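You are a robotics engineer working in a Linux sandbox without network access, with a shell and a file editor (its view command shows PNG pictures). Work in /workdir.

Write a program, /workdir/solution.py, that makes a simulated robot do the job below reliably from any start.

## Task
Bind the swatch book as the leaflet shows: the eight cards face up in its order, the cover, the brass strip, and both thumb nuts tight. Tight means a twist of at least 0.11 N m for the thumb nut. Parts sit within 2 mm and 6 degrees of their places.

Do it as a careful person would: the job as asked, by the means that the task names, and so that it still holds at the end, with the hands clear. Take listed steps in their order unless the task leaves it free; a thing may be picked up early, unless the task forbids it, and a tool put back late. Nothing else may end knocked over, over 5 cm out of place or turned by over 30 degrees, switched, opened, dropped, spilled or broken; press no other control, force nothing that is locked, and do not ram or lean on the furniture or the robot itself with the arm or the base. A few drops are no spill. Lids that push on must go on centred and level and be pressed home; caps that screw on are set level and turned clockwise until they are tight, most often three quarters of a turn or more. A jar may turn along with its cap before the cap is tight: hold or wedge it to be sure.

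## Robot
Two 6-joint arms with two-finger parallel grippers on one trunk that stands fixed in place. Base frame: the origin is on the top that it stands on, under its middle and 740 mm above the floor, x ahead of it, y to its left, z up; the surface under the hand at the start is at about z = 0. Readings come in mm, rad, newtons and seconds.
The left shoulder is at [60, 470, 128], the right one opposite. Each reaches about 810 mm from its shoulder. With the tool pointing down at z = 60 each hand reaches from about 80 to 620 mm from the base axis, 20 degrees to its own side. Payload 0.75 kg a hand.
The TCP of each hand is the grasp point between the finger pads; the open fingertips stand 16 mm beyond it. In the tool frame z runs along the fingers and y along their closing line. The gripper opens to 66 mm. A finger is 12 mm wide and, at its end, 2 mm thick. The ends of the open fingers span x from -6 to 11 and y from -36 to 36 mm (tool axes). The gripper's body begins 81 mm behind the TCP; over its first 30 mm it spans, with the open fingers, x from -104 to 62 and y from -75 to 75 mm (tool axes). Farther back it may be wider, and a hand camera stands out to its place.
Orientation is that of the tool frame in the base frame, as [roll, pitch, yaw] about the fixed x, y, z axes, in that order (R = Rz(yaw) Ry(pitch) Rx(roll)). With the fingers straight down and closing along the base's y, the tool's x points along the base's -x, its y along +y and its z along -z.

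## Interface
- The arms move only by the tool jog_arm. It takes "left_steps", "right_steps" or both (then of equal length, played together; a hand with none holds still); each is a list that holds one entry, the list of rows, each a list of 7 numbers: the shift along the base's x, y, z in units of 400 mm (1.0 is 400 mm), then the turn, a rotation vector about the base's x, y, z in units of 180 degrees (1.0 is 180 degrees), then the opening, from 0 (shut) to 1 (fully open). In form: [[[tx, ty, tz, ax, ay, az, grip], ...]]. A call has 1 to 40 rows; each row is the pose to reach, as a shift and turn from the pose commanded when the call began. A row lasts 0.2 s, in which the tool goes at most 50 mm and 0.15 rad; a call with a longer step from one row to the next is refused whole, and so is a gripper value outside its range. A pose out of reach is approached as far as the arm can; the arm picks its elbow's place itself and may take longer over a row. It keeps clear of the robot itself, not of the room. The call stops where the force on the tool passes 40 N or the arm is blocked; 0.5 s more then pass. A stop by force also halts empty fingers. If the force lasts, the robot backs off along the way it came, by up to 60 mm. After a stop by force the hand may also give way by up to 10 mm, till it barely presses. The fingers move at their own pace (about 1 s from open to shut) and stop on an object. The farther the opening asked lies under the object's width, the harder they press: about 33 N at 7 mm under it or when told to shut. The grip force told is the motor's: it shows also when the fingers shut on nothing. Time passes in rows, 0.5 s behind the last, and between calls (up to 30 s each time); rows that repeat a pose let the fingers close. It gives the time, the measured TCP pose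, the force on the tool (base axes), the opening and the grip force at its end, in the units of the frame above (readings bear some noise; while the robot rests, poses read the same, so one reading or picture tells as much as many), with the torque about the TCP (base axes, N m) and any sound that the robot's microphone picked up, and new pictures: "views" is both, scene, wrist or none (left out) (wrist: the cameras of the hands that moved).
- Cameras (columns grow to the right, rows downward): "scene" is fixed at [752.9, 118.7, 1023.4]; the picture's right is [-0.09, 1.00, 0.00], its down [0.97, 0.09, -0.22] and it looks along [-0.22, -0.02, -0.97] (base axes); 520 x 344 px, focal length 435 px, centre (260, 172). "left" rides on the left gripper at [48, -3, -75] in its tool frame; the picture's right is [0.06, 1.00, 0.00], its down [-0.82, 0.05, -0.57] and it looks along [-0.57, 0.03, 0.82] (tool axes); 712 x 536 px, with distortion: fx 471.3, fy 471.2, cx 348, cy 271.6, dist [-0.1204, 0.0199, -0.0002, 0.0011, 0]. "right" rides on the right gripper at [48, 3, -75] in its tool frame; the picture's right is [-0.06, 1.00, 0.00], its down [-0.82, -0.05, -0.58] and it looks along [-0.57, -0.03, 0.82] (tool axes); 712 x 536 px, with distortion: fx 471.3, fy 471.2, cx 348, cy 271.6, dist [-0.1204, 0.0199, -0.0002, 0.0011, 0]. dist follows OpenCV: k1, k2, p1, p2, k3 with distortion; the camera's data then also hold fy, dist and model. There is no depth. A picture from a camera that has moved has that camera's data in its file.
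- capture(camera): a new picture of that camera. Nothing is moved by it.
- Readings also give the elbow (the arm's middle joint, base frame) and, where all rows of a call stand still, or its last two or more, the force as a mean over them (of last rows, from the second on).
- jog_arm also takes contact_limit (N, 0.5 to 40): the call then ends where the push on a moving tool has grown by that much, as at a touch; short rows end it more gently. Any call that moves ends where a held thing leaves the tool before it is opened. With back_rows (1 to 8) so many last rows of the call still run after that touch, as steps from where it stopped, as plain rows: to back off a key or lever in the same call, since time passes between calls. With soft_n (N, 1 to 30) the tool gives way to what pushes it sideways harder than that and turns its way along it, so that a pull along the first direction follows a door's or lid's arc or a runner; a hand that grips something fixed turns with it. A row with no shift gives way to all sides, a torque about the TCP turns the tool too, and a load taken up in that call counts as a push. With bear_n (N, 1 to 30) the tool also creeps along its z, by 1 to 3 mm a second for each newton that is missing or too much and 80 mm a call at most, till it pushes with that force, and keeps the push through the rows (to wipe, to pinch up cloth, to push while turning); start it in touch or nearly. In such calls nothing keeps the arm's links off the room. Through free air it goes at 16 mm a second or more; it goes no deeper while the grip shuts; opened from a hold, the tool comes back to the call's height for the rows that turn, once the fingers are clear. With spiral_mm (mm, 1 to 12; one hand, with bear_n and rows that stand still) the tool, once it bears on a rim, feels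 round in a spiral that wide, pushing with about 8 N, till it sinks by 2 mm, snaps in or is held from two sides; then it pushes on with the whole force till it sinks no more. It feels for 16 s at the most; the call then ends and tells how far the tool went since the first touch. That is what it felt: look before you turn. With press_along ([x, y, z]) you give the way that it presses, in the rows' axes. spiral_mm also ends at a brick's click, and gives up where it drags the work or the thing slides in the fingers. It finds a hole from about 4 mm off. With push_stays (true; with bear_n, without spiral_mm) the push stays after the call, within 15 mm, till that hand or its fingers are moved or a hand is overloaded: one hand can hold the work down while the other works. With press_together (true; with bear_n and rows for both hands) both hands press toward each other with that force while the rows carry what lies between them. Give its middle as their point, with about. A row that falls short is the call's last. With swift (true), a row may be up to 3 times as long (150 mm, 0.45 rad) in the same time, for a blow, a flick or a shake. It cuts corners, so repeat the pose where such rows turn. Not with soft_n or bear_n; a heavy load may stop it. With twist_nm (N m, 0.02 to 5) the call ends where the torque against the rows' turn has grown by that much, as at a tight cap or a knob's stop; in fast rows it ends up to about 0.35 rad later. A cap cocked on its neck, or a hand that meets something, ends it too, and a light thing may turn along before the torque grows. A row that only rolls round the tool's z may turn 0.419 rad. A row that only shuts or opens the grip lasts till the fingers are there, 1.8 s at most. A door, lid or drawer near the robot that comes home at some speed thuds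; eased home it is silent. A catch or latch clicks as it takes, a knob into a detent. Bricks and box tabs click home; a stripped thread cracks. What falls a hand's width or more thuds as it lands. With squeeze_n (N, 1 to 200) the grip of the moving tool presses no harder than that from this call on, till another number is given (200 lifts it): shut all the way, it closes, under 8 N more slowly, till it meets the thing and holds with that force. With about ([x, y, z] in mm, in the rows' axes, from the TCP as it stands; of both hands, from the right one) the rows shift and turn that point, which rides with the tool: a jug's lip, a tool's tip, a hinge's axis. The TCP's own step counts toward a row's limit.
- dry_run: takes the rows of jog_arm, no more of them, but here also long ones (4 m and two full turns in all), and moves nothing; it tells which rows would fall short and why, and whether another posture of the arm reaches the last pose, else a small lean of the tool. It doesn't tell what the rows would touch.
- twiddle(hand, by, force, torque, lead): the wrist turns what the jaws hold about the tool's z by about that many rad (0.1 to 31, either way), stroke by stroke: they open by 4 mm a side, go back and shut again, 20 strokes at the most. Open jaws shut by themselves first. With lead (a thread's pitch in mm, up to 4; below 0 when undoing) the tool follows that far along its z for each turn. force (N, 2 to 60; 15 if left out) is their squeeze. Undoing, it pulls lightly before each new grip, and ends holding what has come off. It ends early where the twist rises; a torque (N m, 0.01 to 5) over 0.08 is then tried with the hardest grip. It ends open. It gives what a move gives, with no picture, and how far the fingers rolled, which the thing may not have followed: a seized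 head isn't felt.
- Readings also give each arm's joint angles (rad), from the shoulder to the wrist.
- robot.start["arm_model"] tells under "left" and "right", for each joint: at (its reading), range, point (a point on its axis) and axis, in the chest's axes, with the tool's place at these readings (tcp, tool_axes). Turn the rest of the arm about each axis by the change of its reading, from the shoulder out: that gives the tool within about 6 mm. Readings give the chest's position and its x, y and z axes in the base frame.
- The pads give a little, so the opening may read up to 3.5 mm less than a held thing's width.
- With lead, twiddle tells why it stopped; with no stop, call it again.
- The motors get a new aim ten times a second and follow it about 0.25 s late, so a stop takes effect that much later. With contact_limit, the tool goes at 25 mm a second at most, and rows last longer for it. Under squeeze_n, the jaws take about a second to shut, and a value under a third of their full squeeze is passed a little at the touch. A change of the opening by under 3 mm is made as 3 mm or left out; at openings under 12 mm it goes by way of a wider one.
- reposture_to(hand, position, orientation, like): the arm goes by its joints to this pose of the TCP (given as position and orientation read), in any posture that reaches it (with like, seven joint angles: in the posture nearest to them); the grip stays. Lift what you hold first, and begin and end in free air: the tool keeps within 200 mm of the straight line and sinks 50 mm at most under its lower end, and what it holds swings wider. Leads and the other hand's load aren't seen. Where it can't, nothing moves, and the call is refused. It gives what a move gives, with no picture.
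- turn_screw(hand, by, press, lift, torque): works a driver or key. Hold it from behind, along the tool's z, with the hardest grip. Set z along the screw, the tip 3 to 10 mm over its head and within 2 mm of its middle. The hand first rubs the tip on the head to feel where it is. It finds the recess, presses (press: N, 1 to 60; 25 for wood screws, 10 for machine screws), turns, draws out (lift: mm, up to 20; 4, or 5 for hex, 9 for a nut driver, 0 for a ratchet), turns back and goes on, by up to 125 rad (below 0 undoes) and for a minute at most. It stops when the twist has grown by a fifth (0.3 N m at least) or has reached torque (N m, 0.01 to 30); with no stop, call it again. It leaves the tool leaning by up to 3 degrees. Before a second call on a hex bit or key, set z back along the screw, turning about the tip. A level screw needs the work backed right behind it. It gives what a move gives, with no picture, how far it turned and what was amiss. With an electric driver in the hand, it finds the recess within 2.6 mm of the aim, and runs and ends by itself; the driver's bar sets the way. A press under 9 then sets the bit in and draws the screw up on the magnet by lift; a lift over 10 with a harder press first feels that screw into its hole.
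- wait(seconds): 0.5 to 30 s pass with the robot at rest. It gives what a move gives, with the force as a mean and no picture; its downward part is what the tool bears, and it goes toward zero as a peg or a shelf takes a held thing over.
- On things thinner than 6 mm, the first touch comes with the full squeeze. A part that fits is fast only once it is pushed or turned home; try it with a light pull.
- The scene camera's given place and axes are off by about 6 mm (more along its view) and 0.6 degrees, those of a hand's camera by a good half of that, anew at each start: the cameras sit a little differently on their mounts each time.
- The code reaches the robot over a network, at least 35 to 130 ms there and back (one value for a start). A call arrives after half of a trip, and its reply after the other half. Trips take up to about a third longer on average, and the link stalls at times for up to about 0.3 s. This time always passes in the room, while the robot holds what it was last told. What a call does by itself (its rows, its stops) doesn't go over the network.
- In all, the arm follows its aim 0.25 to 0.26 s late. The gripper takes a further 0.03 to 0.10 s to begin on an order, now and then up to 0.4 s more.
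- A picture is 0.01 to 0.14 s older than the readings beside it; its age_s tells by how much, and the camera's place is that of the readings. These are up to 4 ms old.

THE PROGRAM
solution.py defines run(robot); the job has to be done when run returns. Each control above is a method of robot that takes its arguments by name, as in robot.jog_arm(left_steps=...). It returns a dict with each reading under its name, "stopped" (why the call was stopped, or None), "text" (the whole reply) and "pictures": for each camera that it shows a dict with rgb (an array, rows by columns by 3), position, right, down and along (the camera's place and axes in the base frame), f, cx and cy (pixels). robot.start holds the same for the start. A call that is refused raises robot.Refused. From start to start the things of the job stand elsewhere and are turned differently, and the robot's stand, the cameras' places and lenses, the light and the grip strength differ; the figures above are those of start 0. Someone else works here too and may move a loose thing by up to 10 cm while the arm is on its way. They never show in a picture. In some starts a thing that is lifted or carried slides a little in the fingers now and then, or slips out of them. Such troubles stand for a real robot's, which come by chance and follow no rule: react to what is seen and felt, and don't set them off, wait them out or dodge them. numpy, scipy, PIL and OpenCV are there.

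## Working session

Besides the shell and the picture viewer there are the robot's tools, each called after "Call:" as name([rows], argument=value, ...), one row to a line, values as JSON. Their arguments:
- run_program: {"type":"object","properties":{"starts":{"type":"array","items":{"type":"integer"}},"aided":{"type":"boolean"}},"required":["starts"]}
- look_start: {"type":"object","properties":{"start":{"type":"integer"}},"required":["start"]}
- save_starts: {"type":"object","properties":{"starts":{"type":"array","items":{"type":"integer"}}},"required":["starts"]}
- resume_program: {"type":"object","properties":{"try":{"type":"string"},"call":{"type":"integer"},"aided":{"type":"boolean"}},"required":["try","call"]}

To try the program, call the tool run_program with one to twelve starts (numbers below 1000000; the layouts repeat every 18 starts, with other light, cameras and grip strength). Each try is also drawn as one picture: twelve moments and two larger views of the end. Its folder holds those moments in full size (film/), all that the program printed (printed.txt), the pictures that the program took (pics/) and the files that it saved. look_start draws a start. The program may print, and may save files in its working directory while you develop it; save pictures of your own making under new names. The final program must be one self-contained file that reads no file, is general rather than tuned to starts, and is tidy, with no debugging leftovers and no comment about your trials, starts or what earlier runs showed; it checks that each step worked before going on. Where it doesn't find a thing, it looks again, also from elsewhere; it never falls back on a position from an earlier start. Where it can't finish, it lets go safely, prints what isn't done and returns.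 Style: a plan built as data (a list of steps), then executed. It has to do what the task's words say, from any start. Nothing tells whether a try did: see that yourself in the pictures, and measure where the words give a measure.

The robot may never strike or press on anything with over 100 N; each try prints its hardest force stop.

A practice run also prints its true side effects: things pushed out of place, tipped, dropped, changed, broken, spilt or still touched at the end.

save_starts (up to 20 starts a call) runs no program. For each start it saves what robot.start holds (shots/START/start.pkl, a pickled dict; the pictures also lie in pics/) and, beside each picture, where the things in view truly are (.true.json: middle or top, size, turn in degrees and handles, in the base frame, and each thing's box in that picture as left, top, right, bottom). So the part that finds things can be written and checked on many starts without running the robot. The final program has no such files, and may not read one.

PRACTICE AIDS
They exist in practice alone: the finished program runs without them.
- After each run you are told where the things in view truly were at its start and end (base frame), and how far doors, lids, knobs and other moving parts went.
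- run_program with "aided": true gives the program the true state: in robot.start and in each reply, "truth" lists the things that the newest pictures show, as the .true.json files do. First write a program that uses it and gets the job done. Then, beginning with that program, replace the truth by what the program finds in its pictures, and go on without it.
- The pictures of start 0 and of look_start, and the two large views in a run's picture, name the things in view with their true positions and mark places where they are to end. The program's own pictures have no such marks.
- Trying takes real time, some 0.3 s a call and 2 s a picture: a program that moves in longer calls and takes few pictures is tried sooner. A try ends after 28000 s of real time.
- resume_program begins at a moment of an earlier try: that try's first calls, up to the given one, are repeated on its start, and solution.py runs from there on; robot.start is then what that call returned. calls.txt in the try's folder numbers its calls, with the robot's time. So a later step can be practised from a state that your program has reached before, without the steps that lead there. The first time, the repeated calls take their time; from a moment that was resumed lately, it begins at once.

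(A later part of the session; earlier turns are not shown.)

```bash
cd /workdir/dev; cat devtools.py log.py drops.py xr.py t_rec.py build.sh
```

```text
import pickle,time,json,os
np.set_printoptions(linewidth=200,suppress=True,precision=2)
def layout():
    c,a,b=80,188,275; z=19.5
    d={'black':(-c,-a,z,0),'purple':(c,b,z,180),'blue':(-c,-b,z,180),'green':(c,a,z,0),'yellow':(c,-b,z,180),'orange':(-c,b,z,180),'red':(-c,a,z,0),'pink':(c,-a,z,180),'cover':(35,0,21,90),'strip':(108,0,21,90),'back':(-75,0,17,90)}
    return {k:shift(*v[:3])@turn('z',v[3]) for k,v in d.items()}
def draw(view,fit,im=None,s=1):
    if im is None: im=cv2.resize(view.rgb[:,:,::-1].astype(np.uint8),None,fx=s,fy=s,interpolation=cv2.INTER_CUBIC)
    if fit.edges is None: return im
    a=view.project(carry(fit.pose,fit.edges.point-fit.edges.half*.6)); b=view.project(carry(fit.pose,fit.edges.point+fit.edges.half*.6))
    for p,q,w in zip(a,b,fit.weight):
        cv2.line(im,tuple((((p+.5)*s-.5)*16).astype(int)),tuple((((q+.5)*s-.5)*16).astype(int)),(0,255,0) if w>.15 else (0,0,255),1,cv2.LINE_AA,4)
    return im
def deg(d): return np.concatenate([np.degrees(d[:3]),d[3:]])
def show(T): return np.r_[T[:3,3],Rotation.from_matrix(T[:3,:3]).as_euler('xyz',degrees=True)]

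_n=[0]; _ctx={'im':None,'tag':''}
def _flush():
    if _ctx['im'] is not None: cv2.imwrite(f"o{_n[0]:03d}.jpg",_ctx['im'],[1,80]); _ctx['im']=None
_fit=fit_edges
def fit_edges(view,edges,guess,pivot,sigma,boxes=(),reach=40):
    f=_fit(view,edges,guess,pivot,sigma,boxes,reach)
    if _ctx.get('view') is not view: _flush(); _n[0]+=1; _ctx['view']=view
    who=sys._getframe(1); w=who.f_code.co_name
    if w=='match':
        w+=' '+who.f_locals['part'].name[:6]; up=who.f_back
        if up.f_code.co_name=='locate' and len(up.f_locals['fits'])>0: return f
    _ctx['im']=draw(view,f,_ctx['im'])
    d=deg(untwist(inverse(pivot)@f.pose@inverse(guess)@pivot))
    if w not in ('<genexpr>','__init__'): print(f"  o{_n[0]} {w} r{reach} {f.found:.0f} {f.share:.2f} d",d)
    return f
import sys
def _wrap(owner,name,after=None,before=None):
    g=globals() if owner is None else None
    f=g[name] if g else getattr(owner,name)
    def w(*a,**k):
        if before: before(*a,**k)
        r=f(*a,**k)
        if after: after(r,*a,**k)
        return r
    if g: g[name]=w
    else: setattr(owner,name,w)
class Rec:
    def __init__(s,r): s.r=r; s.calls=0; s.caps=0; s.start=r.start; s.Refused=r.Refused; s.clock=0; s.truth=None
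    def __getattr__(s,k):
        def f(**kw):
            s.calls+=1; s.caps+=k=='capture'; r=getattr(s.r,k)(**kw); s.clock=r.get('clock',s.clock); s.truth=r.get('truth',s.truth)
            if r.get('stopped'): print('  STOP',k,r['stopped'])
            if k=='twiddle' or 'sound' in r or 'heard' in r.get('text',''): print('  TEXT',k,[l for l in r['text'].split('\n') if not l.startswith(('left_','right_','chest','clock','truth'))])
            return r
        return f
def _c(a): return f'[{a.robot.calls} {a.robot.clock:.0f}s]'
_wrap(Arm,'come_down',lambda r,a,g,w: print(_c(a),'come_down',a.hand,deg(gap(a.pose,g))))
_wrap(Arm,'sink',lambda r,a,g,**k: print(_c(a),'sink',a.hand,deg(gap(a.pose,g))))
_wrap(Arm,'set_opening',lambda r,a,o,**k: o==0 and print(_c(a),'grip',a.width,r[a.hand+'_grip_force']))
_wrap(None,'off_posts',lambda r,b,p,T: sys._getframe(2).f_code.co_name in ('stroke','tighten','measure_nut') or print('     off_posts %.2f h %.1f'%r,show(inverse(b.back.pose)@T)))
_wrap(None,'next_leg',lambda l,b,p,s: print(f"== {p.name} NO LEG",show(p.pose)) if l is None else print(f"== {p.name} {'SRPD'[l.kind]} {l.arm.hand} c{l.cost:.1f} lean{math.degrees(math.asin(l.grasp[2,0])):.0f} off{carry(l.grasp,[2.6,0,12])[0]:.0f} from",show(p.pose),'' if l.kind==0 else f'via {show(l.to)}'))
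_wrap(Bench,'locate_posts',lambda r,b,v,h: print('     back',show(b.back.pose)))
_wrap(Bench,'survey',lambda r,b: print('survey',[(p.name[:6],None if p.pose is None else show(p.pose)[[0,1,5]].round().tolist()) for p in b.parts if p.seat is None]))

def checkpoint(b,tag):
    _flush(); nm=lambda p: p and p.name
    st={'arms':[{k:v for k,v in vars(a).items() if k not in ('robot','chain','held')}|{'held':nm(a.held),'chain':vars(a.chain)} for a in b.arms],'parts':[(p.pose,p.seat,p.tight) for p in b.parts],'leaflet':b.leaflet}
    pickle.dump(st,open(f'cp{b.robot.calls}.pkl','wb')); print(f'CHECKPOINT {b.robot.calls} {b.robot.clock:.0f}s',tag)
def restore(robot,path):
    st=pickle.load(open(path,'rb')); b=Bench.__new__(Bench); b.robot=robot; robot.calls=int(path.split('cp')[-1][:-4])
    b.edges,b.fixtures=board_model(); b.back,b.plates=plate('back'),{n:plate(n) for n in LEAFLET_ORDER}; b.nuts=[thumb_nut('first thumb nut'),thumb_nut('second thumb nut')]
    b.parts=[b.back,*b.plates.values(),*b.nuts]; b.leaflet=st['leaflet']; b.arms=[]
    for p,(P,S,*t) in zip(b.parts,st['parts']): p.pose,p.seat,p.tight=P,S,bool(t and t[0])
    b.back.seat=np.eye(4)
    if not isinstance(b.leaflet,list): b.leaflet=[(b.leaflet@shift(-LEAFLET_SIZE[0]/2,0,-2),(*np.divide(LEAFLET_SIZE,2),6))]
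    for d in st['arms']:
        a=Arm.__new__(Arm); a.__dict__.update(d); a.robot=robot; a.chain=Chain.__new__(Chain); a.chain.__dict__.update(d['chain'])
        a.held=next((p for p in b.parts if p.name==d['held']),None); b.arms.append(a)
        if 'aim' not in d: a.aim=a.chain.forward(a.joints)
    return b
_looks=[]
def _keep(v,b,a):
    _looks.append({'n':_n[0],'cap':a.robot.caps,'hand':a.hand,'pose':v.pose,'tool':a.pose,'width':a.width,'mount':a.mount,'held':a.held and a.held.name,'grip':a.grip,'parts':{p.name:(p.pose,p.seat) for p in b.parts},'who':[sys._getframe(i).f_code.co_name for i in (2,3)]})
    pickle.dump(_looks,open('looks.pkl','wb'))
_wrap(Bench,'look',_keep)

_wrap(Arm,'roll',lambda r,a,an,c,*x,**k: r and print(_c(a),'roll %.2f'%an,r,a.width,show(a.pose)[:3]))
_wrap(None,'roll_freely',before=lambda a,an,c: an==1.2 and print('     miss',deg(c/.85)[[0,1,3,4,5]]))
_wrap(None,'centre_on',lambda r,a,g: print(_c(a),'centre',deg(gap(a.pose,g))[[0,1,3,4,5]]))
_wrap(None,'measure_nut',lambda r,b,a,n,y: print(_c(a),'measure beside %.2f h %.2f'%r,show(n.pose)[:3]))
_carry_out=carry_out
def carry_out(b,step):
    checkpoint(b,step.what+' t%.0f'%(time.time()-_t0)); return _carry_out(b,step)
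_wrap(None,'stand_clear',before=lambda b: checkpoint(b,'before recover'))
def _loc(r,b,a,p):
    t=''
    if b.robot.truth and (not r or toppled(p.pose)>3):
        t=[(np.round(carry(inverse(a.board),x['centre'])).tolist(),x['yaw'],x['tilt']) for x in b.robot.truth if ('nut' if p.is_nut else p.name) in x['name']]
    if not r or t: print('  LOCATE',p.name,r,show(p.pose),'top %.0f'%toppled(p.pose),t)
    if r and _ctx['im'] is not None:
        v=_ctx['view']; e=nut_outline((inverse(p.pose)@v.pose)[:3,3]) if p.is_nut else p.edges
        for q in v.pixels(carry(p.pose,e.point)): cv2.circle(_ctx['im'],tuple(int(np.clip(x,-999,9999)) for x in q.round()),1,(255,0,255),-1)
_wrap(Bench,'locate',_loc)
_wrap(None,'poke',lambda r,b,p,l: print(_c(l.arm),'poked',show(p.pose)))
_wrap(None,'pick',lambda r,b,a,p,g: r or print(_c(a),'PICK FAILED',p.name))
_wrap(None,'stroke',lambda r,b,a,n,y,an,tq,pc: print(_c(a),'stroke',an,tq,r,'h %.2f'%(n.pose[2,3]-57.2)))
_run=run; _t0=time.time()
def run(robot):
    robot=Rec(robot); _run(robot); _flush(); print('real',time.time()-_t0,'cpu',time.process_time())
def resume(robot,path,first,recovering=False):
    b=restore(Rec(robot),path)
    if recovering: stand_clear(b); b.survey()
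    for step in PLAN[first:]+[FINISH]:
        if not carry_out(b,step): break
    _flush()
import builtins
_logf=open('log.txt','w',buffering=1)
def print(*a,**k):
    builtins.print(*a,file=_logf)
    if a and str(a[0]).startswith(('Trouble','Not done','The swatch','real')): builtins.print(*a)

# dev only: make the fingers open by chance while carrying
import random
DROP={'p':0.5,'left':None,'done':[],'rng':None,'salt':1}
_jog=Arm.jog
def jog(self,steps,**o):
    fr=sys._getframe(1); names=[]
    while fr: names.append(fr.f_code.co_name); fr=fr.f_back
    if self.held is None or 'put_aside' in names or 'stand_clear' in names or names[0]=='set_opening':
        if self.held is None: DROP['left']=None
        return _jog(self,steps,**o)
    R=DROP['rng']=DROP['rng'] or random.Random(DROP['salt']+int(abs(self.robot.start['left_position'][0]*1000+self.robot.start['right_position'][1]*77)))
    if DROP['left'] is None:
        card=self.held.name in CARD_COLOURS; n=DROP['done'].count(self.held.name)
        DROP['left']=[R.choice(['swing']*3+['come_down']*2+['sink']*2),R.random()**0.4,R.randrange(4)] if R.random()<((DROP['p'],0,0) if card else (1,.4,0))[n] else ['never',0,0]
    where,share,skip=DROP['left']
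    if where not in names or (where=='swing' and len(steps)<4): return _jog(self,steps,**o)
    if where!='swing' and skip: DROP['left'][2]-=1; return _jog(self,steps,**o)
    k=int(share*len(steps)); steps=steps[:k+3]; wide=min(66,self.width+8)/66
    rows=[[*map(float,s[3:]/400),*map(float,s[:3]/math.pi),wide if i>=k else 0.0] for i,s in enumerate(steps)]
    self.note(self.robot.jog_arm(**{f"{self.hand}_steps":[rows]})); self.aim=displaced(self.aim,steps[-1])
    DROP['done'].append(self.held.name); DROP['left']=None
    print('DROPPED',self.held.name,where,show(self.pose@self.grip))
    self.opening=wide*66
    _jog(self,[np.zeros(6)]*2); h=self.held; self.held=None; self.rise(30); self.held=h; self.opening=0.0
    raise Setback('synthetic drop')
Arm.jog=jog
PLAN[13:]=[]

def run(robot): resume(robot,'/workdir/runs/027_start0/cp838.pkl',14)
exec(open('/workdir/dev/t_plan.py').read().split("if __name__")[0])
class RR: pass
def rb(path): return restore(RR(),'/workdir/runs/'+path+'.pkl')
src=open('/workdir/dev/log.py').read(); exec(src[src.index('def restore'):src.index('_looks=[]')])
def scene(f):
    d=json.load(open('/workdir/runs/'+f+'.json')); d['rgb']=cv2.imread('/workdir/runs/'+f+'.png')[:,:,::-1]; return View(d)
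def plan(b,p,seat):
    t=time.time(); l=next_leg(b,p,seat); print('  ',p.name,show(p.pose),'->',l and desc(l,p),l and l.kind==2 and (l.to-p.pose)[:3,3],'%.1fs'%(time.time()-t)); return l
#!/bin/bash
# build.sh [extra.py]: dev build
cd /workdir/dev; cat p[0-9a]_*.py devtools.py log.py $1 > ../solution.py; python3 -m py_compile ../solution.py
```

View /workdir/start0/pics/000_scene.png

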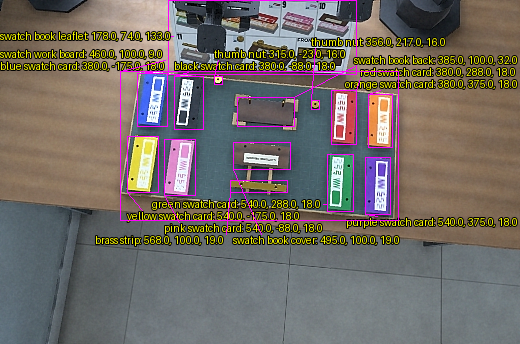

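```bash
cd /workdir/runs; for d in 033_* 034_*; do echo "--- $d"; grep -B7 "PICK FAILED" $d/log.txt | grep -vE "register|^--" | cut -c1-170 | tail -42; done | head -150
```

```text
--- 033_start20
--- 033_start22
--- 033_start27
== yellow R right c7.7 lean-5 off0 from [  82.  -275.    19.4   -0.     0.   180. ] via [ -80.  -275.    19.4    0.     0.   180. ]
  o38 match yellow r50 111 1.00 d [ 0.1  -0.06  0.    1.53  0.   -0.66]
[239 426s] come_down right [-0.49  0.55  0.47  0.14  0.27 -2.14]
  o39 match yellow r50 113 1.00 d [-0.05  0.04  0.04  0.02 -0.05  0.04]
[246 433s] sink right [-0.98  1.47  0.39 -0.96  0.43 -5.03]
[248 437s] PICK FAILED yellow
--- 034_start12
  LOCATE orange True [-76.7   -0.58  43.9   27.98  -0.07  89.97] top 28 [([-84.0, 13.0, 43.0], 90.0, 26)]
[448 790s] come_down left [ 0.11  0.18 -0.36  0.55 -0.51 -0.68]
  o71 match orange r50 152 0.94 d [-0.87  0.09  0.01 -0.21  0.07 -0.29]
  LOCATE orange True [-76.89  -0.78  43.67  27.11   0.    90.03] top 27 [([-84.0, 13.0, 43.0], 90.0, 26)]
[454 796s] sink left [ 0.33 -0.49 -0.22  0.8   0.96 -2.57]
[455 802s] grip 0.0 1.7
[458 808s] PICK FAILED orange
  o101 match red r50 144 1.00 d [ 0.26  0.62 -0.19 -1.3  -1.79  1.1 ]
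  LOCATE red True [-23.04  55.02  15.08   8.84   0.07  88.45] top 9 [([-32.0, 69.0, 14.0], 89.0, 8)]
[683 1198s] come_down left [ 0.18  0.26  0.08  0.38  0.38 -1.33]
  o102 match red r50 145 1.00 d [-0.24 -0.01  0.22 -0.41 -1.53  0.5 ]
  LOCATE red True [-21.46  54.57  15.33   8.6    0.03  88.66] top 9 [([-32.0, 69.0, 14.0], 89.0, 8)]
[688 1203s] sink left [  1.21   0.98  -0.11  -3.23   0.43 -13.62]
[690 1207s] PICK FAILED red
  o104 match red r50 104 1.00 d [ 0.1  -0.5  -0.08  1.76  3.21 -1.12]
  LOCATE red True [-24.51  56.2   14.84   8.73  -0.52  88.6 ] top 9 [([-32.0, 69.0, 14.0], 89.0, 8)]
[699 1223s] come_down left [-0.05  0.17 -0.33  0.61  0.52 -1.13]
  o105 match red r50 99 1.00 d [-0.26 -0.08  0.07  0.43 -0.27 -0.34]
  LOCATE red True [-24.28  56.62  14.46   8.47  -0.61  88.66] top 8 [([-32.0, 69.0, 14.0], 89.0, 8)]
[703 1227s] sink left [  0.32  -0.06  -0.05  -0.76   0.26 -10.51]
[705 1231s] PICK FAILED red
== cover S left c0.1 lean-0 off-0 from [39.  0. 21.  0.  0. 90.] 
  o143 match cover r50 89 0.93 d [ 0.   -0.16  1.16  0.7   1.89 -0.17]
[982 1703s] come_down left [ 0.4   0.09 -0.58  0.38 -0.27 -0.72]
  o144 match cover r50 95 0.90 d [ 0.11  0.14 -0.07 -0.12 -0.08 -0.11]
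[987 1708s] sink left [ 0.55  0.34 -0.78 -0.29  0.62 -7.21]
[989 1711s] PICK FAILED cover
== cover S left c0.7 lean-0 off0 from [38.72  0.75 20.92  0.13 -0.1  90.42] 
  o146 match cover r50 81 0.79 d [ 0.9  -0.23  0.12  0.41 -0.11  0.13]
[998 1728s] come_down left [-0.25  0.2  -0.26  0.01 -0.15 -1.46]
  o147 match cover r50 76 0.75 d [ 0.64 -0.62  0.02 -0.01  0.08 -0.23]
[1003 1734s] sink left [-0.11 -0.08 -0.2  -0.57  0.29 -6.45]
[1005 1737s] PICK FAILED cover
== strip S left c1.4 lean15 off13 from [110.  -2.  21.   0.   0.  90.] 
  o164 match strip r50 43 0.88 d [-0.03  0.69  0.02  0.3   0.96  1.12]
[1136 1981s] come_down left [ 0.33  1.04  0.15  0.34  0.08 -2.24]
  o165 match strip r50 41 0.87 d [ 0.02  0.16  0.   -0.02  0.05  0.56]
[1144 1989s] sink left [ 0.45  2.26 -0.06 -0.79 -0.39 -5.1 ]
[1146 1993s] PICK FAILED strip
--- 034_start14
  LOCATE purple True [-77.4   -1.86  41.12  47.76  -0.17  89.98] top 48 [([-75.0, 5.0, 40.0], 90.0, 48)]
[150 298s] come_down left [-0.04  0.02  0.22  0.42  0.09 -1.05]
  o28 match purple r50 155 0.97 d [ 0.04  0.03 -0.03 -0.01  0.04  0.03]
  LOCATE purple True [-77.4   -1.88  41.17  47.8   -0.12  89.98] top 48 [([-75.0, 5.0, 40.0], 90.0, 48)]
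[158 306s] sink left [ 0.07  0.4  -0.23 -0.1   1.04 -1.09]
[159 310s] grip 1.8 12.8
[162 315s] PICK FAILED purple
--- 034_start21
== strip S left c3.8 lean30 off14 from [ 77. -13.  21.   0.   0.  92.] 
  o113 match strip r50 54 0.93 d [ 0.16 -0.06  0.46 -0.96  1.29 -0.36]
[787 1343s] come_down left [ 0.23  0.62 -0.15 -0.04 -1.23  1.82]
  o114 match strip r50 46 0.96 d [ 0.01  0.25 -0.19 -0.19 -0.04  0.84]
[791 1346s] sink left [  0.35   1.12  -0.51  -0.29   0.21 -10.94]
[793 1350s] PICK FAILED strip
== strip S left c6.9 lean-25 off14 from [ 75.87 -13.95  20.82   0.02  -0.07  92.22] 
  o116 match strip r50 49 1.00 d [ 0.   -0.16  0.24 -0.11  0.05  0.28]
[805 1370s] come_down left [-0.01  0.51 -0.38 -0.29 -0.62 -1.36]
  o117 match strip r50 60 0.98 d [ 0.09  0.3  -0.06  0.11 -0.1  -0.16]
[810 1375s] sink left [ 0.17  1.32 -0.59 -0.99  1.   -8.43]
[812 1379s] PICK FAILED strip
--- 034_start23
== pink R right c5.6 lean-5 off-12 from [  58.  -198.    19.4    0.     0.   180. ] via [ -80.  -275.    19.4    0.     0.   180. ]
  o83 match pink r50 95 1.00 d [ 0.08 -0.08  0.19  0.81  0.1  -0.09]
[567 961s] come_down right [-0.27  0.79  0.05  0.68 -0.41  0.  ]
  o84 match pink r50 101 1.00 d [ 0.09  0.04 -0.07 -0.31 -0.15 -0.1 ]
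[575 969s] sink right [-0.79  1.38 -0.23  0.98 -1.27 -5.64]
[577 972s] PICK FAILED pink
== cover S left c1.8 lean20 off2 from [35.  0. 21.  0.  0. 90.] 
  o100 match cover r50 111 0.97 d [-0.04  0.38  0.02  0.08 -0.01  0.05]
[690 1164s] come_down left [ 0.52  0.62  0.1   0.05 -0.01 -1.56]
  o101 match cover r50 111 0.97 d [-0.01 -0.09 -0.    0.03 -0.05 -0.09]
[697 1171s] sink left [ 1.03  1.22 -0.01 -1.34 -1.   -6.54]
[699 1175s] PICK FAILED cover
  o110 match cover r50 107 0.88 d [-1.08 -0.26 -0.24 -0.16 -0.05  0.06]
  LOCATE cover True [-21.24  37.1   17.22   9.11  -0.04  90.39] top 9 [([-26.0, 40.0, 15.0], 90.0, 9)]
[786 1382s] come_down left [ 0.62  0.78 -0.09  0.56 -0.41 -1.53]
  o111 match cover r50 111 0.93 d [-0.16 -0.02  0.1  -0.04  0.02 -0.19]
  LOCATE cover True [-21.29  37.07  17.04   8.95  -0.07  90.49] top 9 [([-26.0, 40.0, 15.0], 90.0, 9)]
[792 1388s] sink left [ 1.    1.07 -0.18  0.54 -0.11 -8.41]
[794 1391s] PICK FAILED cover
  LOCATE strip True [-84.84   1.21  49.63  52.98   0.3   89.94] top 53 [([-91.0, 3.0, 50.0], 90.0, 53)]
[1016 1778s] come_down left [ 0.4   0.47 -0.27 -0.16  0.85 -0.16]
  o144 match strip r50 35 1.00 d [-0.03 -0.76  0.51 -0.64  0.16  0.07]
  LOCATE strip True [-84.87   0.58  49.81  52.95  -0.57  89.64] top 53 [([-91.0, 3.0, 50.0], 90.0, 53)]
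[1022 1785s] sink left [ 1.54  0.41 -0.57  0.54  0.62 -3.35]
[1023 1787s] grip 3.3 20.1
[1026 1792s] PICK FAILED strip
```

```bash
cd /workdir/runs; sed -n 786,795p 034_start21/calls.txt | cut -c1-400; ls 034_start21 | grep -v "^o[0-9]" | head -40; grep -n "CHECKPOINT" 034_start21/log.txt
```

```text
786 1341.8 s jog_arm
787 1342.8 s jog_arm
788 1342.8 s capture
789 1344.4 s jog_arm
790 1345.6 s jog_arm
791 1346.3 s jog_arm
792 1348.9 s jog_arm
793 1350.1 s jog_arm
794 1350.1 s capture
795 1354.6 s jog_arm
calls.txt
cp0.pkl
cp1049.pkl
cp115.pkl
cp146.pkl
cp185.pkl
cp227.pkl
cp24.pkl
cp325.pkl
cp375.pkl
cp423.pkl
cp462.pkl
cp511.pkl
cp543.pkl
cp658.pkl
cp69.pkl
cp743.pkl
cp765.pkl
cp846.pkl
cp867.pkl
cp913.pkl
cp970.pkl
cp990.pkl
film
film.png
log.txt
looks.pkl
pics
printed.txt
solution.py
1:CHECKPOINT 0 0s find the kit t2
9:CHECKPOINT 24 57s put the black on the posts t36
37:CHECKPOINT 69 124s put the purple on the posts t93
65:CHECKPOINT 115 195s put the blue on the posts t151
80:CHECKPOINT 146 252s before recover
105:CHECKPOINT 185 326s put the green on the posts t235
133:CHECKPOINT 227 383s put the yellow on the posts t299
187:CHECKPOINT 325 539s put the orange on the posts t432
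215:CHECKPOINT 375 617s put the red on the posts t493
247:CHECKPOINT 423 691s put the pink on the posts t561
263:CHECKPOINT 462 762s before recover
293:CHECKPOINT 511 845s put the cover on the posts t680
306:CHECKPOINT 543 907s before recover
353:CHECKPOINT 658 1113s before recover
403:CHECKPOINT 743 1253s put the strip on the posts t1149
416:CHECKPOINT 765 1294s before recover
466:CHECKPOINT 846 1432s set thumb nut 1 on its post t1321
479:CHECKPOINT 867 1466s before recover
500:CHECKPOINT 913 1558s before recover
533:CHECKPOINT 970 1661s set thumb nut 2 on its post t1509
546:CHECKPOINT 990 1695s before recover
583:CHECKPOINT 1049 1797s take the hands clear t1636
```

```bash
cd /workdir/runs; for d in 02[89]_* 03[0-4]_*; do [ -f $d/log.txt ] || continue; echo "--- $d"; awk '/DROPPED|Trouble/{print substr($0,1,130); w=1} /^== /{if(w){getline_ok=1}} /LOCATE/{if(w){print substr($0,1,150); w=0}} /CHECKPOINT.*(put|set|tighten)/{w=0}' $d/log.txt | grep -v "synthetic drop"; done | head -170
```

```text
--- 029_start20
Trouble with 'put the blue on the posts': the blue does not lie flat on the stack
Trouble with 'put the blue on the posts': the blue is not to be seen
Trouble with 'put the blue on the posts': the blue is not to be seen
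Trouble with 'put the blue on the posts': the blue is not to be seen
Trouble with 'put the blue on the posts': the blue is not to be seen
--- 029_start23
Trouble with 'put the black on the posts': the black does not lie flat on the stack
Trouble with 'put the black on the posts': the black is not to be seen
Trouble with 'put the black on the posts': the black is not to be seen
Trouble with 'put the black on the posts': the black is not to be seen
Trouble with 'put the black on the posts': the black is not to be seen
--- 029_start27
Trouble with 'put the black on the posts': the black does not lie flat on the stack
Trouble with 'put the black on the posts': the black is not to be seen
Trouble with 'put the black on the posts': the black is not to be seen
Trouble with 'put the black on the posts': the black is not to be seen
Trouble with 'put the black on the posts': the black is not to be seen
--- 030_start20
Trouble with 'put the cover on the posts': the left arm was stopped: stopped in row 10 (left hand): the held thing left the tool; 
Trouble with 'put the cover on the posts': the fingers did not close on the cover
Trouble with 'put the cover on the posts': the fingers did not close on the cover
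Trouble with 'put the cover on the posts': the fingers did not close on the cover
Trouble with 'put the cover on the posts': the fingers did not close on the cover
--- 030_start22
Trouble with 'put the purple on the posts': the left arm was stopped: stopped in row 1 (left hand): the held thing left the tool; 
Trouble with 'put the purple on the posts': the purple is not in the fingers as it should be
Trouble with 'put the purple on the posts': the purple is not to be seen
Trouble with 'put the purple on the posts': the purple is not to be seen
Trouble with 'put the purple on the posts': the purple is not to be seen
--- 030_start23
--- 030_start24
--- 030_start25
--- 030_start27
Trouble with 'tighten thumb nut 2': the left arm was stopped: stopped in row 20 (left hand): the held thing left the tool; the com
--- 031_start1
--- 031_start12
--- 032_start1
DROPPED black swing [ -75.38 -168.59   46.25   -0.89    0.87    7.32]
DROPPED purple swing [ 49.3  176.91  52.16   0.47  -0.06 151.35]
  LOCATE purple True [ 65.8  222.78  20.41   4.46   1.45 164.13] top 5 [([54.0, 221.0, 20.0], 164.0, 3)]
Trouble with 'put the purple on the posts': the left arm was stopped: stopped in row 9 (left hand): the held thing left the tool; 
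DROPPED blue swing [ -76.59 -168.24   79.67    1.47   10.04  144.12]
DROPPED green swing [11.9  83.29 62.49  0.22  0.24 44.36]
  LOCATE green True [ 29.11 109.33  16.46 -11.71   0.48  34.28] top 12 [([20.0, 108.0, 16.0], 34.0, 13)]
DROPPED orange swing [-49.8  184.85  58.73   0.1   -0.06 147.97]
DROPPED red swing [-74.23 138.08  77.71   0.24   0.27  27.52]
  LOCATE red True [-78.69 154.47  17.33   7.5   -2.53  19.86] top 8 [([-89.0, 153.0, 17.0], 20.0, 8)]
DROPPED strip swing [58.89 -5.47 68.09 -5.06 -7.65 60.23]
DROPPED first thumb nut swing [124.93 -71.34  63.76 -10.36  18.32  22.83]
  LOCATE first thumb nut True [ 112.91 -104.93   19.67   90.05  -26.23  -26.26] top 90 [([-14.0, -332.0, 8.0], 0.0, 20), ([107.0, -100.0, 19.0], -26.0
Trouble with 'set thumb nut 1 on its post': the first thumb nut is not where it was seen
  LOCATE first thumb nut True [ 113.86 -104.14   16.29   97.27  -26.17  -27.35] top 97 [([-14.0, -332.0, 8.0], 0.0, 20), ([107.0, -100.0, 19.0], -26.0
Trouble with 'set thumb nut 1 on its post': the first thumb nut is not where it was seen
  LOCATE first thumb nut True [ 113.07 -103.3    15.12   99.17  -25.87  -30.32] top 98 [([-14.0, -332.0, 8.0], 0.0, 20), ([107.0, -100.0, 19.0], -26.0
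DROPPED second thumb nut swing [ -15.65 -313.93   67.19   20.2    -4.09   14.  ]
  LOCATE second thumb nut True [ -16.05 -321.73   11.62  -89.56    2.59   -2.57] top 90 [([-24.0, -330.0, 10.0], -3.0, 90), ([-103.0, -43.0, 56.0], -4
--- 032_start12
DROPPED black swing [ -72.16 -126.93   60.05   -2.67    7.49   25.32]
  LOCATE black True [ -74.79 -135.39   15.86   -5.86    1.7    21.8 ] top 6 [([-83.0, -122.0, 15.0], 22.0, 6)]
DROPPED blue swing [ -84.21 -251.63   68.47    2.77    3.13  172.25]
DROPPED yellow swing [  36.5  -266.03   51.4    -0.04    0.29 -179.98]
DROPPED red come_down [-69.21   5.01  80.16   0.12  -0.06  90.74]
DROPPED pink swing [  39.9  -227.83   58.82   -3.99   -9.74  133.44]
  LOCATE pink True [  54.39 -214.23   18.4    -6.3    -3.7   151.35] top 7 [([44.0, -202.0, 18.0], 151.0, 8)]
DROPPED cover swing [-47.97  -5.22  79.02   0.13   0.31  89.94]
  LOCATE cover True [-32.43 -10.28  28.83  39.25   0.14  90.49] top 39 [([-42.0, 3.0, 27.0], 90.0, 39)]
Trouble with 'put the cover on the posts': the cover does not come within reach
  LOCATE cover True [-26.77 -10.43  26.86  33.17   0.05  90.09] top 33 [([-36.0, 2.0, 25.0], 90.0, 33)]
Trouble with 'put the cover on the posts': the left arm was stopped: stopped in row 1 (left hand): the force on the tool passed it
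  LOCATE cover True [-20.54 -13.27  16.99   8.51  -0.26  90.08] top 9 [([-29.0, -0.0, 15.0], 90.0, 9)]
Trouble with 'put the cover on the posts': the fingers did not close on the cover
  LOCATE cover True [-20.51 -13.27  16.72   8.41  -0.07  89.99] top 8 [([-28.0, -0.0, 15.0], 91.0, 9)]
Trouble with 'put the cover on the posts': the left arm was stopped: stopped in row 1 (left hand): the force on the tool passed it
  LOCATE cover True [-20.78 -12.98  16.81   8.64  -0.02  90.06] top 9 [([-28.0, -0.0, 15.0], 92.0, 9)]
Trouble with 'put the cover on the posts': the left arm was stopped: stopped in row 1 (left hand): the force on the tool passed it
  LOCATE cover True [-19.42 -13.7   16.96   8.68  -0.12  89.94] top 9 [([-26.0, -0.0, 15.0], 92.0, 9)]
Trouble with 'put the cover on the posts': the fingers did not close on the cover
  LOCATE cover True [-20.75 -12.66  17.39   7.96  -0.13  90.  ] top 8 [([-27.0, -0.0, 15.0], 93.0, 9)]
Trouble with 'put the cover on the posts': the fingers did not close on the cover
--- 032_start14
DROPPED black swing [ -66.32 -120.81   64.08   -1.91    5.63   26.5 ]
  LOCATE black True [ -67.44 -135.42   15.84    0.3     4.52   19.36] top 5 [([-66.0, -129.0, 15.0], 19.0, 4)]
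DROPPED purple swing [ 77.61 260.63  43.92   0.43   0.1  176.13]
DROPPED yellow come_down [ -75.27 -276.9    44.62    0.02    0.03  179.91]
DROPPED orange swing [-67.61 252.47  46.22  -0.03   0.23 171.11]
DROPPED red swing [-84.72 182.91  73.83  -0.38  -0.23   4.65]
DROPPED pink swing [ -86.64 -289.3    92.89    1.41   -0.55   -0.15]
DROPPED cover swing [-24.13  -5.77  69.79   0.38  -0.19  89.96]
  LOCATE cover True [ -6.4   -6.18  18.51 -11.38  -0.54  88.21] top 11 [([-3.0, 1.0, 17.0], 88.0, 11)]
Trouble with 'put the cover on the posts': the cover does not come within reach
  LOCATE cover True [ -2.25  -6.44  19.07 -12.95  -0.2   90.02] top 13 [([1.0, 1.0, 17.0], 90.0, 13)]
Trouble with 'put the cover on the posts': the cover does not come within reach
  LOCATE cover True [  1.74  -1.24  19.92 -15.19  -0.25  90.04] top 15 [([5.0, 6.0, 18.0], 90.0, 15)]
DROPPED strip swing [ 47.57 -13.47  63.06   0.18   0.26  89.96]
DROPPED first thumb nut swing [-42.32  -7.15 104.96  -0.32  -0.24 -21.58]
DROPPED second thumb nut swing [-85.04 -40.61  93.2    1.28   1.02  22.33]
Trouble with 'set thumb nut 2 on its post': the second thumb nut is not in the fingers as it should be
  LOCATE second thumb nut True [  0.61  58.92  10.07 179.01   1.61 115.7 ] top 178 [([-89.0, -33.0, 56.0], 102.0, 0), ([4.0, 66.0, 16.0], 18.0, 180)]
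Trouble with 'set thumb nut 2 on its post': the second thumb nut is not where it was seen
  LOCATE second thumb nut True [  0.56  58.98  10.22 179.21   1.6  126.94] top 178 [([-89.0, -33.0, 56.0], 102.0, 0), ([4.0, 66.0, 16.0], 18.0, 180)]
Trouble with 'set thumb nut 2 on its post': the second thumb nut is not where it was seen
  LOCATE second thumb nut True [  0.32  59.01  10.39 178.63  -0.12  51.18] top 179 [([-89.0, -33.0, 56.0], 102.0, 0), ([4.0, 66.0, 16.0], 18.0, 180)]
Trouble with 'set thumb nut 2 on its post': the second thumb nut is not where it was seen
  LOCATE second thumb nut True [  0.33  59.02  10.49 178.55   0.83  80.61] top 178 [([-89.0, -33.0, 56.0], 102.0, 0), ([4.0, 66.0, 16.0], 18.0, 180)]
Trouble with 'set thumb nut 2 on its post': the second thumb nut is not where it was seen
  LOCATE second thumb nut True [  0.57  59.12  10.54 178.64  -0.3   21.7 ] top 179 [([-89.0, -33.0, 56.0], 102.0, 0), ([4.0, 66.0, 16.0], 18.0, 180)]
Trouble with 'set thumb nut 2 on its post': the second thumb nut is not where it was seen
  LOCATE second thumb nut True [  0.29  59.08  10.61 178.79   0.66  89.42] top 179 [([-89.0, -33.0, 56.0], 102.0, 0), ([4.0, 66.0, 16.0], 18.0, 180)]
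Trouble with 'set thumb nut 2 on its post': the second thumb nut is not where it was seen
--- 032_start21
DROPPED black swing [ -76.57 -166.83   48.08    0.06    1.04    8.41]
DROPPED green come_down [-78.55  -4.12  82.48  -0.43  -0.05  90.02]
  LOCATE green True [-75.32  -2.15  42.71  39.38  -0.35  89.97] top 39 [([-81.0, -6.0, 43.0], 90.0, 39)]
DROPPED yellow swing [  54.51 -268.73   48.69    0.3    -0.1   179.95]
DROPPED pink swing [ -64.16 -182.17   69.38    1.41    6.    149.41]
  LOCATE pink True [ -68.19 -208.65   19.26   -8.33   -3.52  157.86] top 9 [([-73.0, -212.0, 18.0], 158.0, 9)]
DROPPED cover come_down [-72.15   2.98  81.6   -0.12   0.55  89.55]
  LOCATE cover True [-73.37   0.69  50.73  23.06   0.54  87.42] top 23 [([-79.0, -3.0, 49.0], 87.0, 23)]
Trouble with 'put the cover on the posts': the cover does not go onto the posts
  LOCATE cover True [-70.82   6.52  53.4   30.26   0.46  90.  ] top 30 [([-77.0, 3.0, 52.0], 90.0, 30)]
Trouble with 'put the cover on the posts': the cover does not go onto the posts
Trouble with 'put the cover on the posts': the left arm was stopped: stopped in row 1 (left hand): the force on the tool passed it
  LOCATE cover True [-78.86 239.12  17.42  11.44  -0.09   1.47] top 11 [([-83.0, 236.0, 16.0], 2.0, 11)]
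Trouble with 'put the cover on the posts': it does not pass its check
  LOCATE cover True [-76.42  -0.97  43.48   6.73  -0.33  90.18] top 7 [([-82.0, -4.0, 41.0], 90.0, 6)]
Trouble with 'put the cover on the posts': the left arm was stopped: stopped in row 2 (left hand): the held thing left the tool; t
Trouble with 'put the cover on the posts': the right arm cannot reach that far
Trouble with 'put the cover on the posts': the right arm cannot reach that far
--- 032_start23
DROPPED purple swing [ 22.85 120.01  64.05   0.22   0.02 133.44]
DROPPED red swing [-78.11 161.74  76.44  -0.14   0.09  15.38]
DROPPED cover swing [-33.17  -5.92  74.69   0.06   0.33  90.57]
Trouble with 'put the cover on the posts': the left arm was stopped: stopped in row 4 (left hand): the force on the tool passed it
Trouble with 'put the cover on the posts': the fingers did not close on the cover
Trouble with 'put the cover on the posts': the fingers did not close on the cover
Trouble with 'put the cover on the posts': the fingers did not close on the cover
  LOCATE cover True [ -9.18  -4.09  18.07 -11.12   0.32  90.05] top 11 [([-14.0, -2.0, 16.0], 90.0, 11)]
Trouble with 'put the cover on the posts': the cover does not come within reach
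  LOCATE cover True [ -2.68   5.25  19.06 -12.84   0.25  90.33] top 13 [([-7.0, 8.0, 17.0], 90.0, 13)]
Trouble with 'put the cover on the posts': the cover does not come within reach
  LOCATE cover True [  1.43  10.47  20.1  -14.61  -0.43  90.16] top 15 [([-3.0, 13.0, 18.0], 90.0, 15)]
DROPPED strip swing [ 48.01 -17.82  66.6    0.31   2.16  90.4 ]
DROPPED first thumb nut come_down [-88.58 -35.5   89.46   0.16   0.17   0.55]
  LOCATE first thumb nut True [-113.88  268.42   12.09 -179.99  -71.9   179.98] top 108 [([-78.0, -2.0, 47.0], 74.0, 180), ([40.0, -121.0, 16.0], -165
Trouble with 'set thumb nut 1 on its post': the right arm cannot reach that far
  LOCATE first thumb nut True [ 105.21  264.85   13.67 -178.62  -71.57  178.08] top 108 [([-78.0, -2.0, 47.0], 74.0, 180), ([40.0, -121.0, 16.0], -165
Trouble with 'set thumb nut 1 on its post': the right arm cannot reach that far
  LOCATE first thumb nut True [ 105.35  264.8    13.33 -178.66  -71.77  178.14] top 108 [([-78.0, -2.0, 47.0], 74.0, 180), ([40.0, -121.0, 16.0], -165
Trouble with 'set thumb nut 1 on its post': the fingers did not close on the first thumb nut
  LOCATE first thumb nut True [104.3  265.35  23.68   6.93  34.45  11.91] top 35 [([-78.0, -2.0, 47.0], 74.0, 180), ([40.0, -120.0, 16.0], -165.0, 0)]
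Trouble with 'set thumb nut 1 on its post': the right arm cannot reach that far
  LOCATE first thumb nut True [ 105.43  285.03   13.31  179.78  -71.62 -179.69] top 108 [([-78.0, -2.0, 47.0], 74.0, 180), ([40.0, -120.0, 16.0], -165
Trouble with 'set thumb nut 1 on its post': the fingers did not close on the first thumb nut
  LOCATE first thumb nut True [ 89.84 273.57  41.85  -0.76  25.38  -0.96] top 25 [([-78.0, -2.0, 47.0], 74.0, 180), ([40.0, -121.0, 16.0], -165.0, 0)]
Trouble with 'set thumb nut 1 on its post': the right arm cannot reach that far
  LOCATE first thumb nut True [  46.6  -176.32    8.15  178.82  -77.53 -178.53] top 102 [([-78.0, -2.0, 47.0], 74.0, 180), ([40.0, -121.0, 16.0], -165
Trouble with 'set thumb nut 1 on its post': the right arm cannot reach that far
--- 032_start24
DROPPED blue come_down [-68.42  -5.25  79.84  -0.04  -0.05  90.09]
  LOCATE blue True [-69.31  -3.4   40.95  38.51   0.09  90.1 ] top 39 [([-71.0, -17.0, 39.0], 90.0, 37)]
DROPPED red come_down [-71.01   4.2   79.62  -0.18  -0.3   89.94]
  LOCATE red True [-71.23   3.07  46.71  28.43  -0.07  89.87] top 28 [([-73.0, -11.0, 46.0], 90.0, 28)]
DROPPED first thumb nut swing [-105.93    3.84   88.22    0.18    0.11   -8.44]
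  LOCATE first thumb nut True [-139.85   17.62   10.18  178.35    0.76   70.73] top 178 [([152.0, -42.0, 16.0], 38.0, 0), ([-141.0, 3.0, 16.0], 12.0, 
Trouble with 'set thumb nut 1 on its post': the first thumb nut is not where it was seen
Trouble with 'set thumb nut 1 on its post': the first thumb nut is not in the fingers as it should be
  LOCATE first thumb nut True [  0.6   57.67  10.29 178.3    0.34  40.28] top 178 [([152.0, -42.0, 16.0], 38.0, 0), ([0.0, 43.0, 16.0], 10.0, 180)]
Trouble with 'set thumb nut 1 on its post': the first thumb nut is not where it was seen
  LOCATE first thumb nut True [  0.53  57.75  10.21 178.19  -0.38  12.84] top 178 [([152.0, -42.0, 16.0], 38.0, 0), ([0.0, 43.0, 16.0], 10.0, 180)]
```

```bash
cd /workdir/runs; for d in 034_*; do echo "--- $d"; grep -E "DROPPED|Trouble|^== |PICK F" $d/log.txt | grep -v "synthetic drop" | awk '/DROPPED/{w=($3!="swing" && $5!="swing")?4:0} {if(w>0){print substr($0,1,125); w--}}'; done | head -90
```

```text
--- 034_start12
DROPPED purple come_down [-71.5    3.86  76.18  -0.29   0.06  89.98]
== purple R left c12.1 lean-0 off-0 from [-69.14   6.13  39.25  39.47   0.    90.  ] via [ 80.  275.   19.4   0.    0.  180. 
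== purple S left c0.0 lean-0 off-0 from [ 80.55 275.52  18.8    0.46   0.03 179.99] 
== blue S right c3.2 lean25 off-26 from [ -80.  -275.    19.4    0.     0.   180. ] 
DROPPED blue come_down [-71.39  -1.95  82.79  -0.2   -0.16  90.28]
== blue D left c0.0 lean-4 off-0 from [-76.02   0.64  36.94   8.29   0.45  90.54] via [-76.02   0.64   1.74   8.29   0.45  90
== blue D left c0.0 lean-19 off0 from [-77.86   0.04  41.87  40.95  -0.21  90.46] via [-77.86   0.04   6.67  40.95  -0.21  90
== green S left c0.4 lean-0 off0 from [ 80.  188.   19.4   0.    0.    0. ] 
DROPPED orange come_down [-79.61  -2.48  71.75   0.05   0.28  90.33]
== orange R left c10.5 lean-0 off24 from [-74.2   -1.15  46.45  31.13   0.    90.  ] via [ 80.  275.   19.4   0.    0.  180. 
[458 808s] PICK FAILED orange
== orange S left c3.3 lean-0 off-0 from [-95.33   2.89  35.45   5.69  -0.41  90.39] 
DROPPED red sink [-75.82  -0.53  59.14  -0.32   0.12  90.74]
== red S left c3.2 lean-0 off-0 from [-56.79  -4.69  33.8   -0.     0.    90.  ] 
== red S left c0.6 lean-0 off-0 from [-57.67  -4.33  34.23   6.34   0.39  89.72] 
Trouble with 'put the red on the posts': the left arm was stopped: stopped in row 1 (left hand): the held thing left the tool
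DROPPED strip come_down [-97.91  -2.69  72.69   0.27   0.11  89.65]
== strip R left c20.4 lean-0 off54 from [-146.39   -9.59   13.4     0.      0.     84.  ] via [ 80. 275.  21.   0.   0. 180.]
DROPPED strip come_down [  80.18  274.79   31.34   -0.12    0.09 -179.78]
== strip S left c0.0 lean-0 off0 from [ 80. 277.  21.   0.   0.   0.] 
Trouble with 'put the strip on the posts': it does not pass its check
== first thumb nut S left c0.0 lean-0 off-2 from [-117.   133.5   22.4    0.     0.     0. ] 
DROPPED first thumb nut sink [-95.13 -40.53  69.79  -0.36  -0.24 -15.38]
== first thumb nut R left c7.4 lean30 off-0 from [ -31.5 -160.5   22.4    0.     0.     0. ] via [  0.   60.   22.4   0.    0
== first thumb nut S left c3.6 lean-0 off2 from [-120.  -120.    22.4    0.     0.     0. ] 
--- 034_start14
DROPPED purple come_down [-76.65  -1.77  63.18   0.04   0.    90.08]
== purple D left c0.0 lean-7 off-0 from [-76.12   0.29  25.57  12.    -0.68  90.14] via [-76.12   0.29 -12.03  12.    -0.68  
== purple R left c20.8 lean-0 off20 from [-77.25  -1.73  41.18  47.64  -0.04  90.04] via [ 80.  275.   19.4   0.    0.  180. 
[162 315s] PICK FAILED purple
--- 034_start21
DROPPED blue come_down [-80.84   1.87  79.35  -0.05   0.12  89.69]
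== blue D left c0.0 lean-6 off-1 from [-77.7   -0.34  36.93  13.06   0.66  90.12] via [-77.7   -0.34   1.73  13.06   0.66  90
== blue D left c0.0 lean-19 off-1 from [-78.43  -0.07  41.69  40.49  -0.23  90.06] via [-78.43  -0.07   6.49  40.49  -0.23  9
== green S left c0.4 lean-0 off0 from [ 80.  188.   19.4   0.    0.    0. ] 
DROPPED pink sink [ -79.89 -275.83   19.94    0.29   -0.15  179.95]
== pink S right c1.7 lean15 off-13 from [ -80.  -277.    19.4    0.     0.   180. ] 
== cover S left c1.8 lean15 off1 from [35.  0. 21.  0.  0. 90.] 
DROPPED cover sink [-72.84  -0.2   58.54  -1.31  -1.25  89.88]
== cover R left c11.0 lean-0 off-0 from [-71.99  -0.03  50.28  25.6   -0.    90.  ] via [ 80. 275.  21.   0.   0. 180.]
== cover S left c0.0 lean-0 off-0 from [  81.43  277.03   20.75    0.66   -0.14 -179.29] 
== strip S left c7.0 lean35 off2 from [110.   2.  21.   0.   0.  90.] 
DROPPED first thumb nut come_down [ -1.52  58.83  33.11  -0.35  -0.22 -59.89]
== first thumb nut S left c0.3 lean-0 off-2 from [-1.5 58.5 22.4  0.   0.   0. ] 
== second thumb nut S left c0.0 lean-0 off-2 from [ 15.  124.5  22.4   0.    0.    0. ] 
--- 034_start23
DROPPED cover come_down [-70.62   5.65  78.88   0.37  -0.24  90.01]
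== strip S left c8.6 lean35 off44 from [110.   2.  21.   0.   0.  90.] 
DROPPED strip come_down [-88.45  -0.81  73.05  -0.17   0.3   90.19]
== strip R left c15.2 lean-0 off20 from [-82.56  -0.36  51.73  45.    -0.    90.  ] via [ 80. 275.  21.   0.   0. 180.]
== strip R left c21.4 lean-0 off20 from [-84.73  -0.06  49.5   52.85   0.66  89.92] via [ 80. 275.  21.   0.   0.   0.]
[1026 1792s] PICK FAILED strip
DROPPED second thumb nut come_down [-93.61  39.59  71.75   0.13  -0.05 -14.68]
```

```bash
cd /workdir/runs; grep -n "DROPPED second" 034_start23/log.txt; awk '/DROPPED second/{w=1} w' 034_start23/log.txt | grep -vE "register|come_down|off_posts" | cut -c1-210 | head -60; echo; grep -h "locate_posts" 033_*/log.txt 034_*/log.txt 031*/log.txt| awk '{print $5}' | sort | uniq -c | head -30 | tr '\n' ' '
```

```text
726:DROPPED second thumb nut swing [ 25.03 -29.54  65.12   6.93   2.71 -28.56]
761:DROPPED second thumb nut come_down [-93.61  39.59  71.75   0.13  -0.05 -14.68]
DROPPED second thumb nut swing [ 25.03 -29.54  65.12   6.93   2.71 -28.56]
Trouble with 'set thumb nut 2 on its post': synthetic drop
CHECKPOINT 1380 2539s before recover
[1381 2541s] grip 0.0 16.7
survey [('second', [30.0, -39.0, 0.0])]
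  o207 sight_nut r36 2 0.12 d [-0.    0.   -0.    0.7   0.22 -0.  ]
== second thumb nut R left c7.5 lean30 off-0 from [ 30.  -39.   22.4   0.    0.    0. ] via [  0.   60.   22.4   0.    0.  -30. ]
  o208 match second r50 43 0.90 d [-0.01  0.01  0.   -0.78 -3.46  0.02]
  o209 match second r50 42 0.88 d [ 0.01 -0.    0.   -0.01 -0.04  0.01]
[1409 2603s] sink left [ 0.38  0.28  0.13  0.37  1.07 -0.37]
[1410 2605s] grip 18.6 18.4
  o210 match second r40 33 0.94 d [ 0.03  0.02 -0.   -0.02 -0.35 -0.  ]
  o211 match second r40 24 0.69 d [ 0.06  0.03 -0.   -0.   -0.   -0.01]
[1422 2624s] sink left [-0.15 -0.05  0.07  0.66 -0.51  0.74]
  o212 match second r50 47 0.98 d [-0.   -0.    0.    0.9  -0.48 -0.01]
== second thumb nut S left c0.0 lean-0 off-2 from [-0.81 60.41 22.39 -0.   -0.    0.  ] 
  o213 match second r50 46 0.88 d [-0.03 -0.06 -0.   -0.19  0.05  0.  ]
  o214 match second r50 56 0.89 d [-0.05  0.01 -0.    0.08 -0.01 -0.03]
[1439 2649s] sink left [ 0.05 -0.01  0.16 -0.02 -0.6   0.32]
[1440 2651s] grip 18.6 18.2
  o215 match second r40 35 0.95 d [-0.23  0.33 -0.    0.15 -0.03 -0.01]
  o216 match second r40 35 0.95 d [ 0.11 -0.11 -0.    0.    0.03  0.04]
Trouble with 'set thumb nut 2 on its post': synthetic drop
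CHECKPOINT 1452 2669s before recover
[1453 2671s] grip 0.0 26.0
survey [('second', None)]
  o218 sight_nut r36 16 1.00 d [ 0.   -0.    0.    0.15  0.   -0.  ]
  o219 sight_nut r36 13 0.81 d [ 0.    0.    0.   -0.11 -0.   -0.  ]
[1468 2705s] measure beside 0.09 h 5.30 [-92.52  39.52  62.5 ]
CHECKPOINT 1468 2705s take the hands clear t2600
The swatch book is bound.
real 2609.013261079788 cpu 174.337030297

      1 0.00       1 0.09       1 0.27       1 0.33       1 0.44       1 0.46       1 0.53       1 0.54       4 0.57       1 0.58       1 0.61       1 0.69       1 0.80       1 0.81       1 0.82       1 0.84       1 0.85       1 0.86       2 0.87       3 0.88       2 0.89       3 0.90       7 0.91       2 0.92       5 0.93       4 0.94       6 0.95       1 0.96       4 0.97       2 0.98 
```

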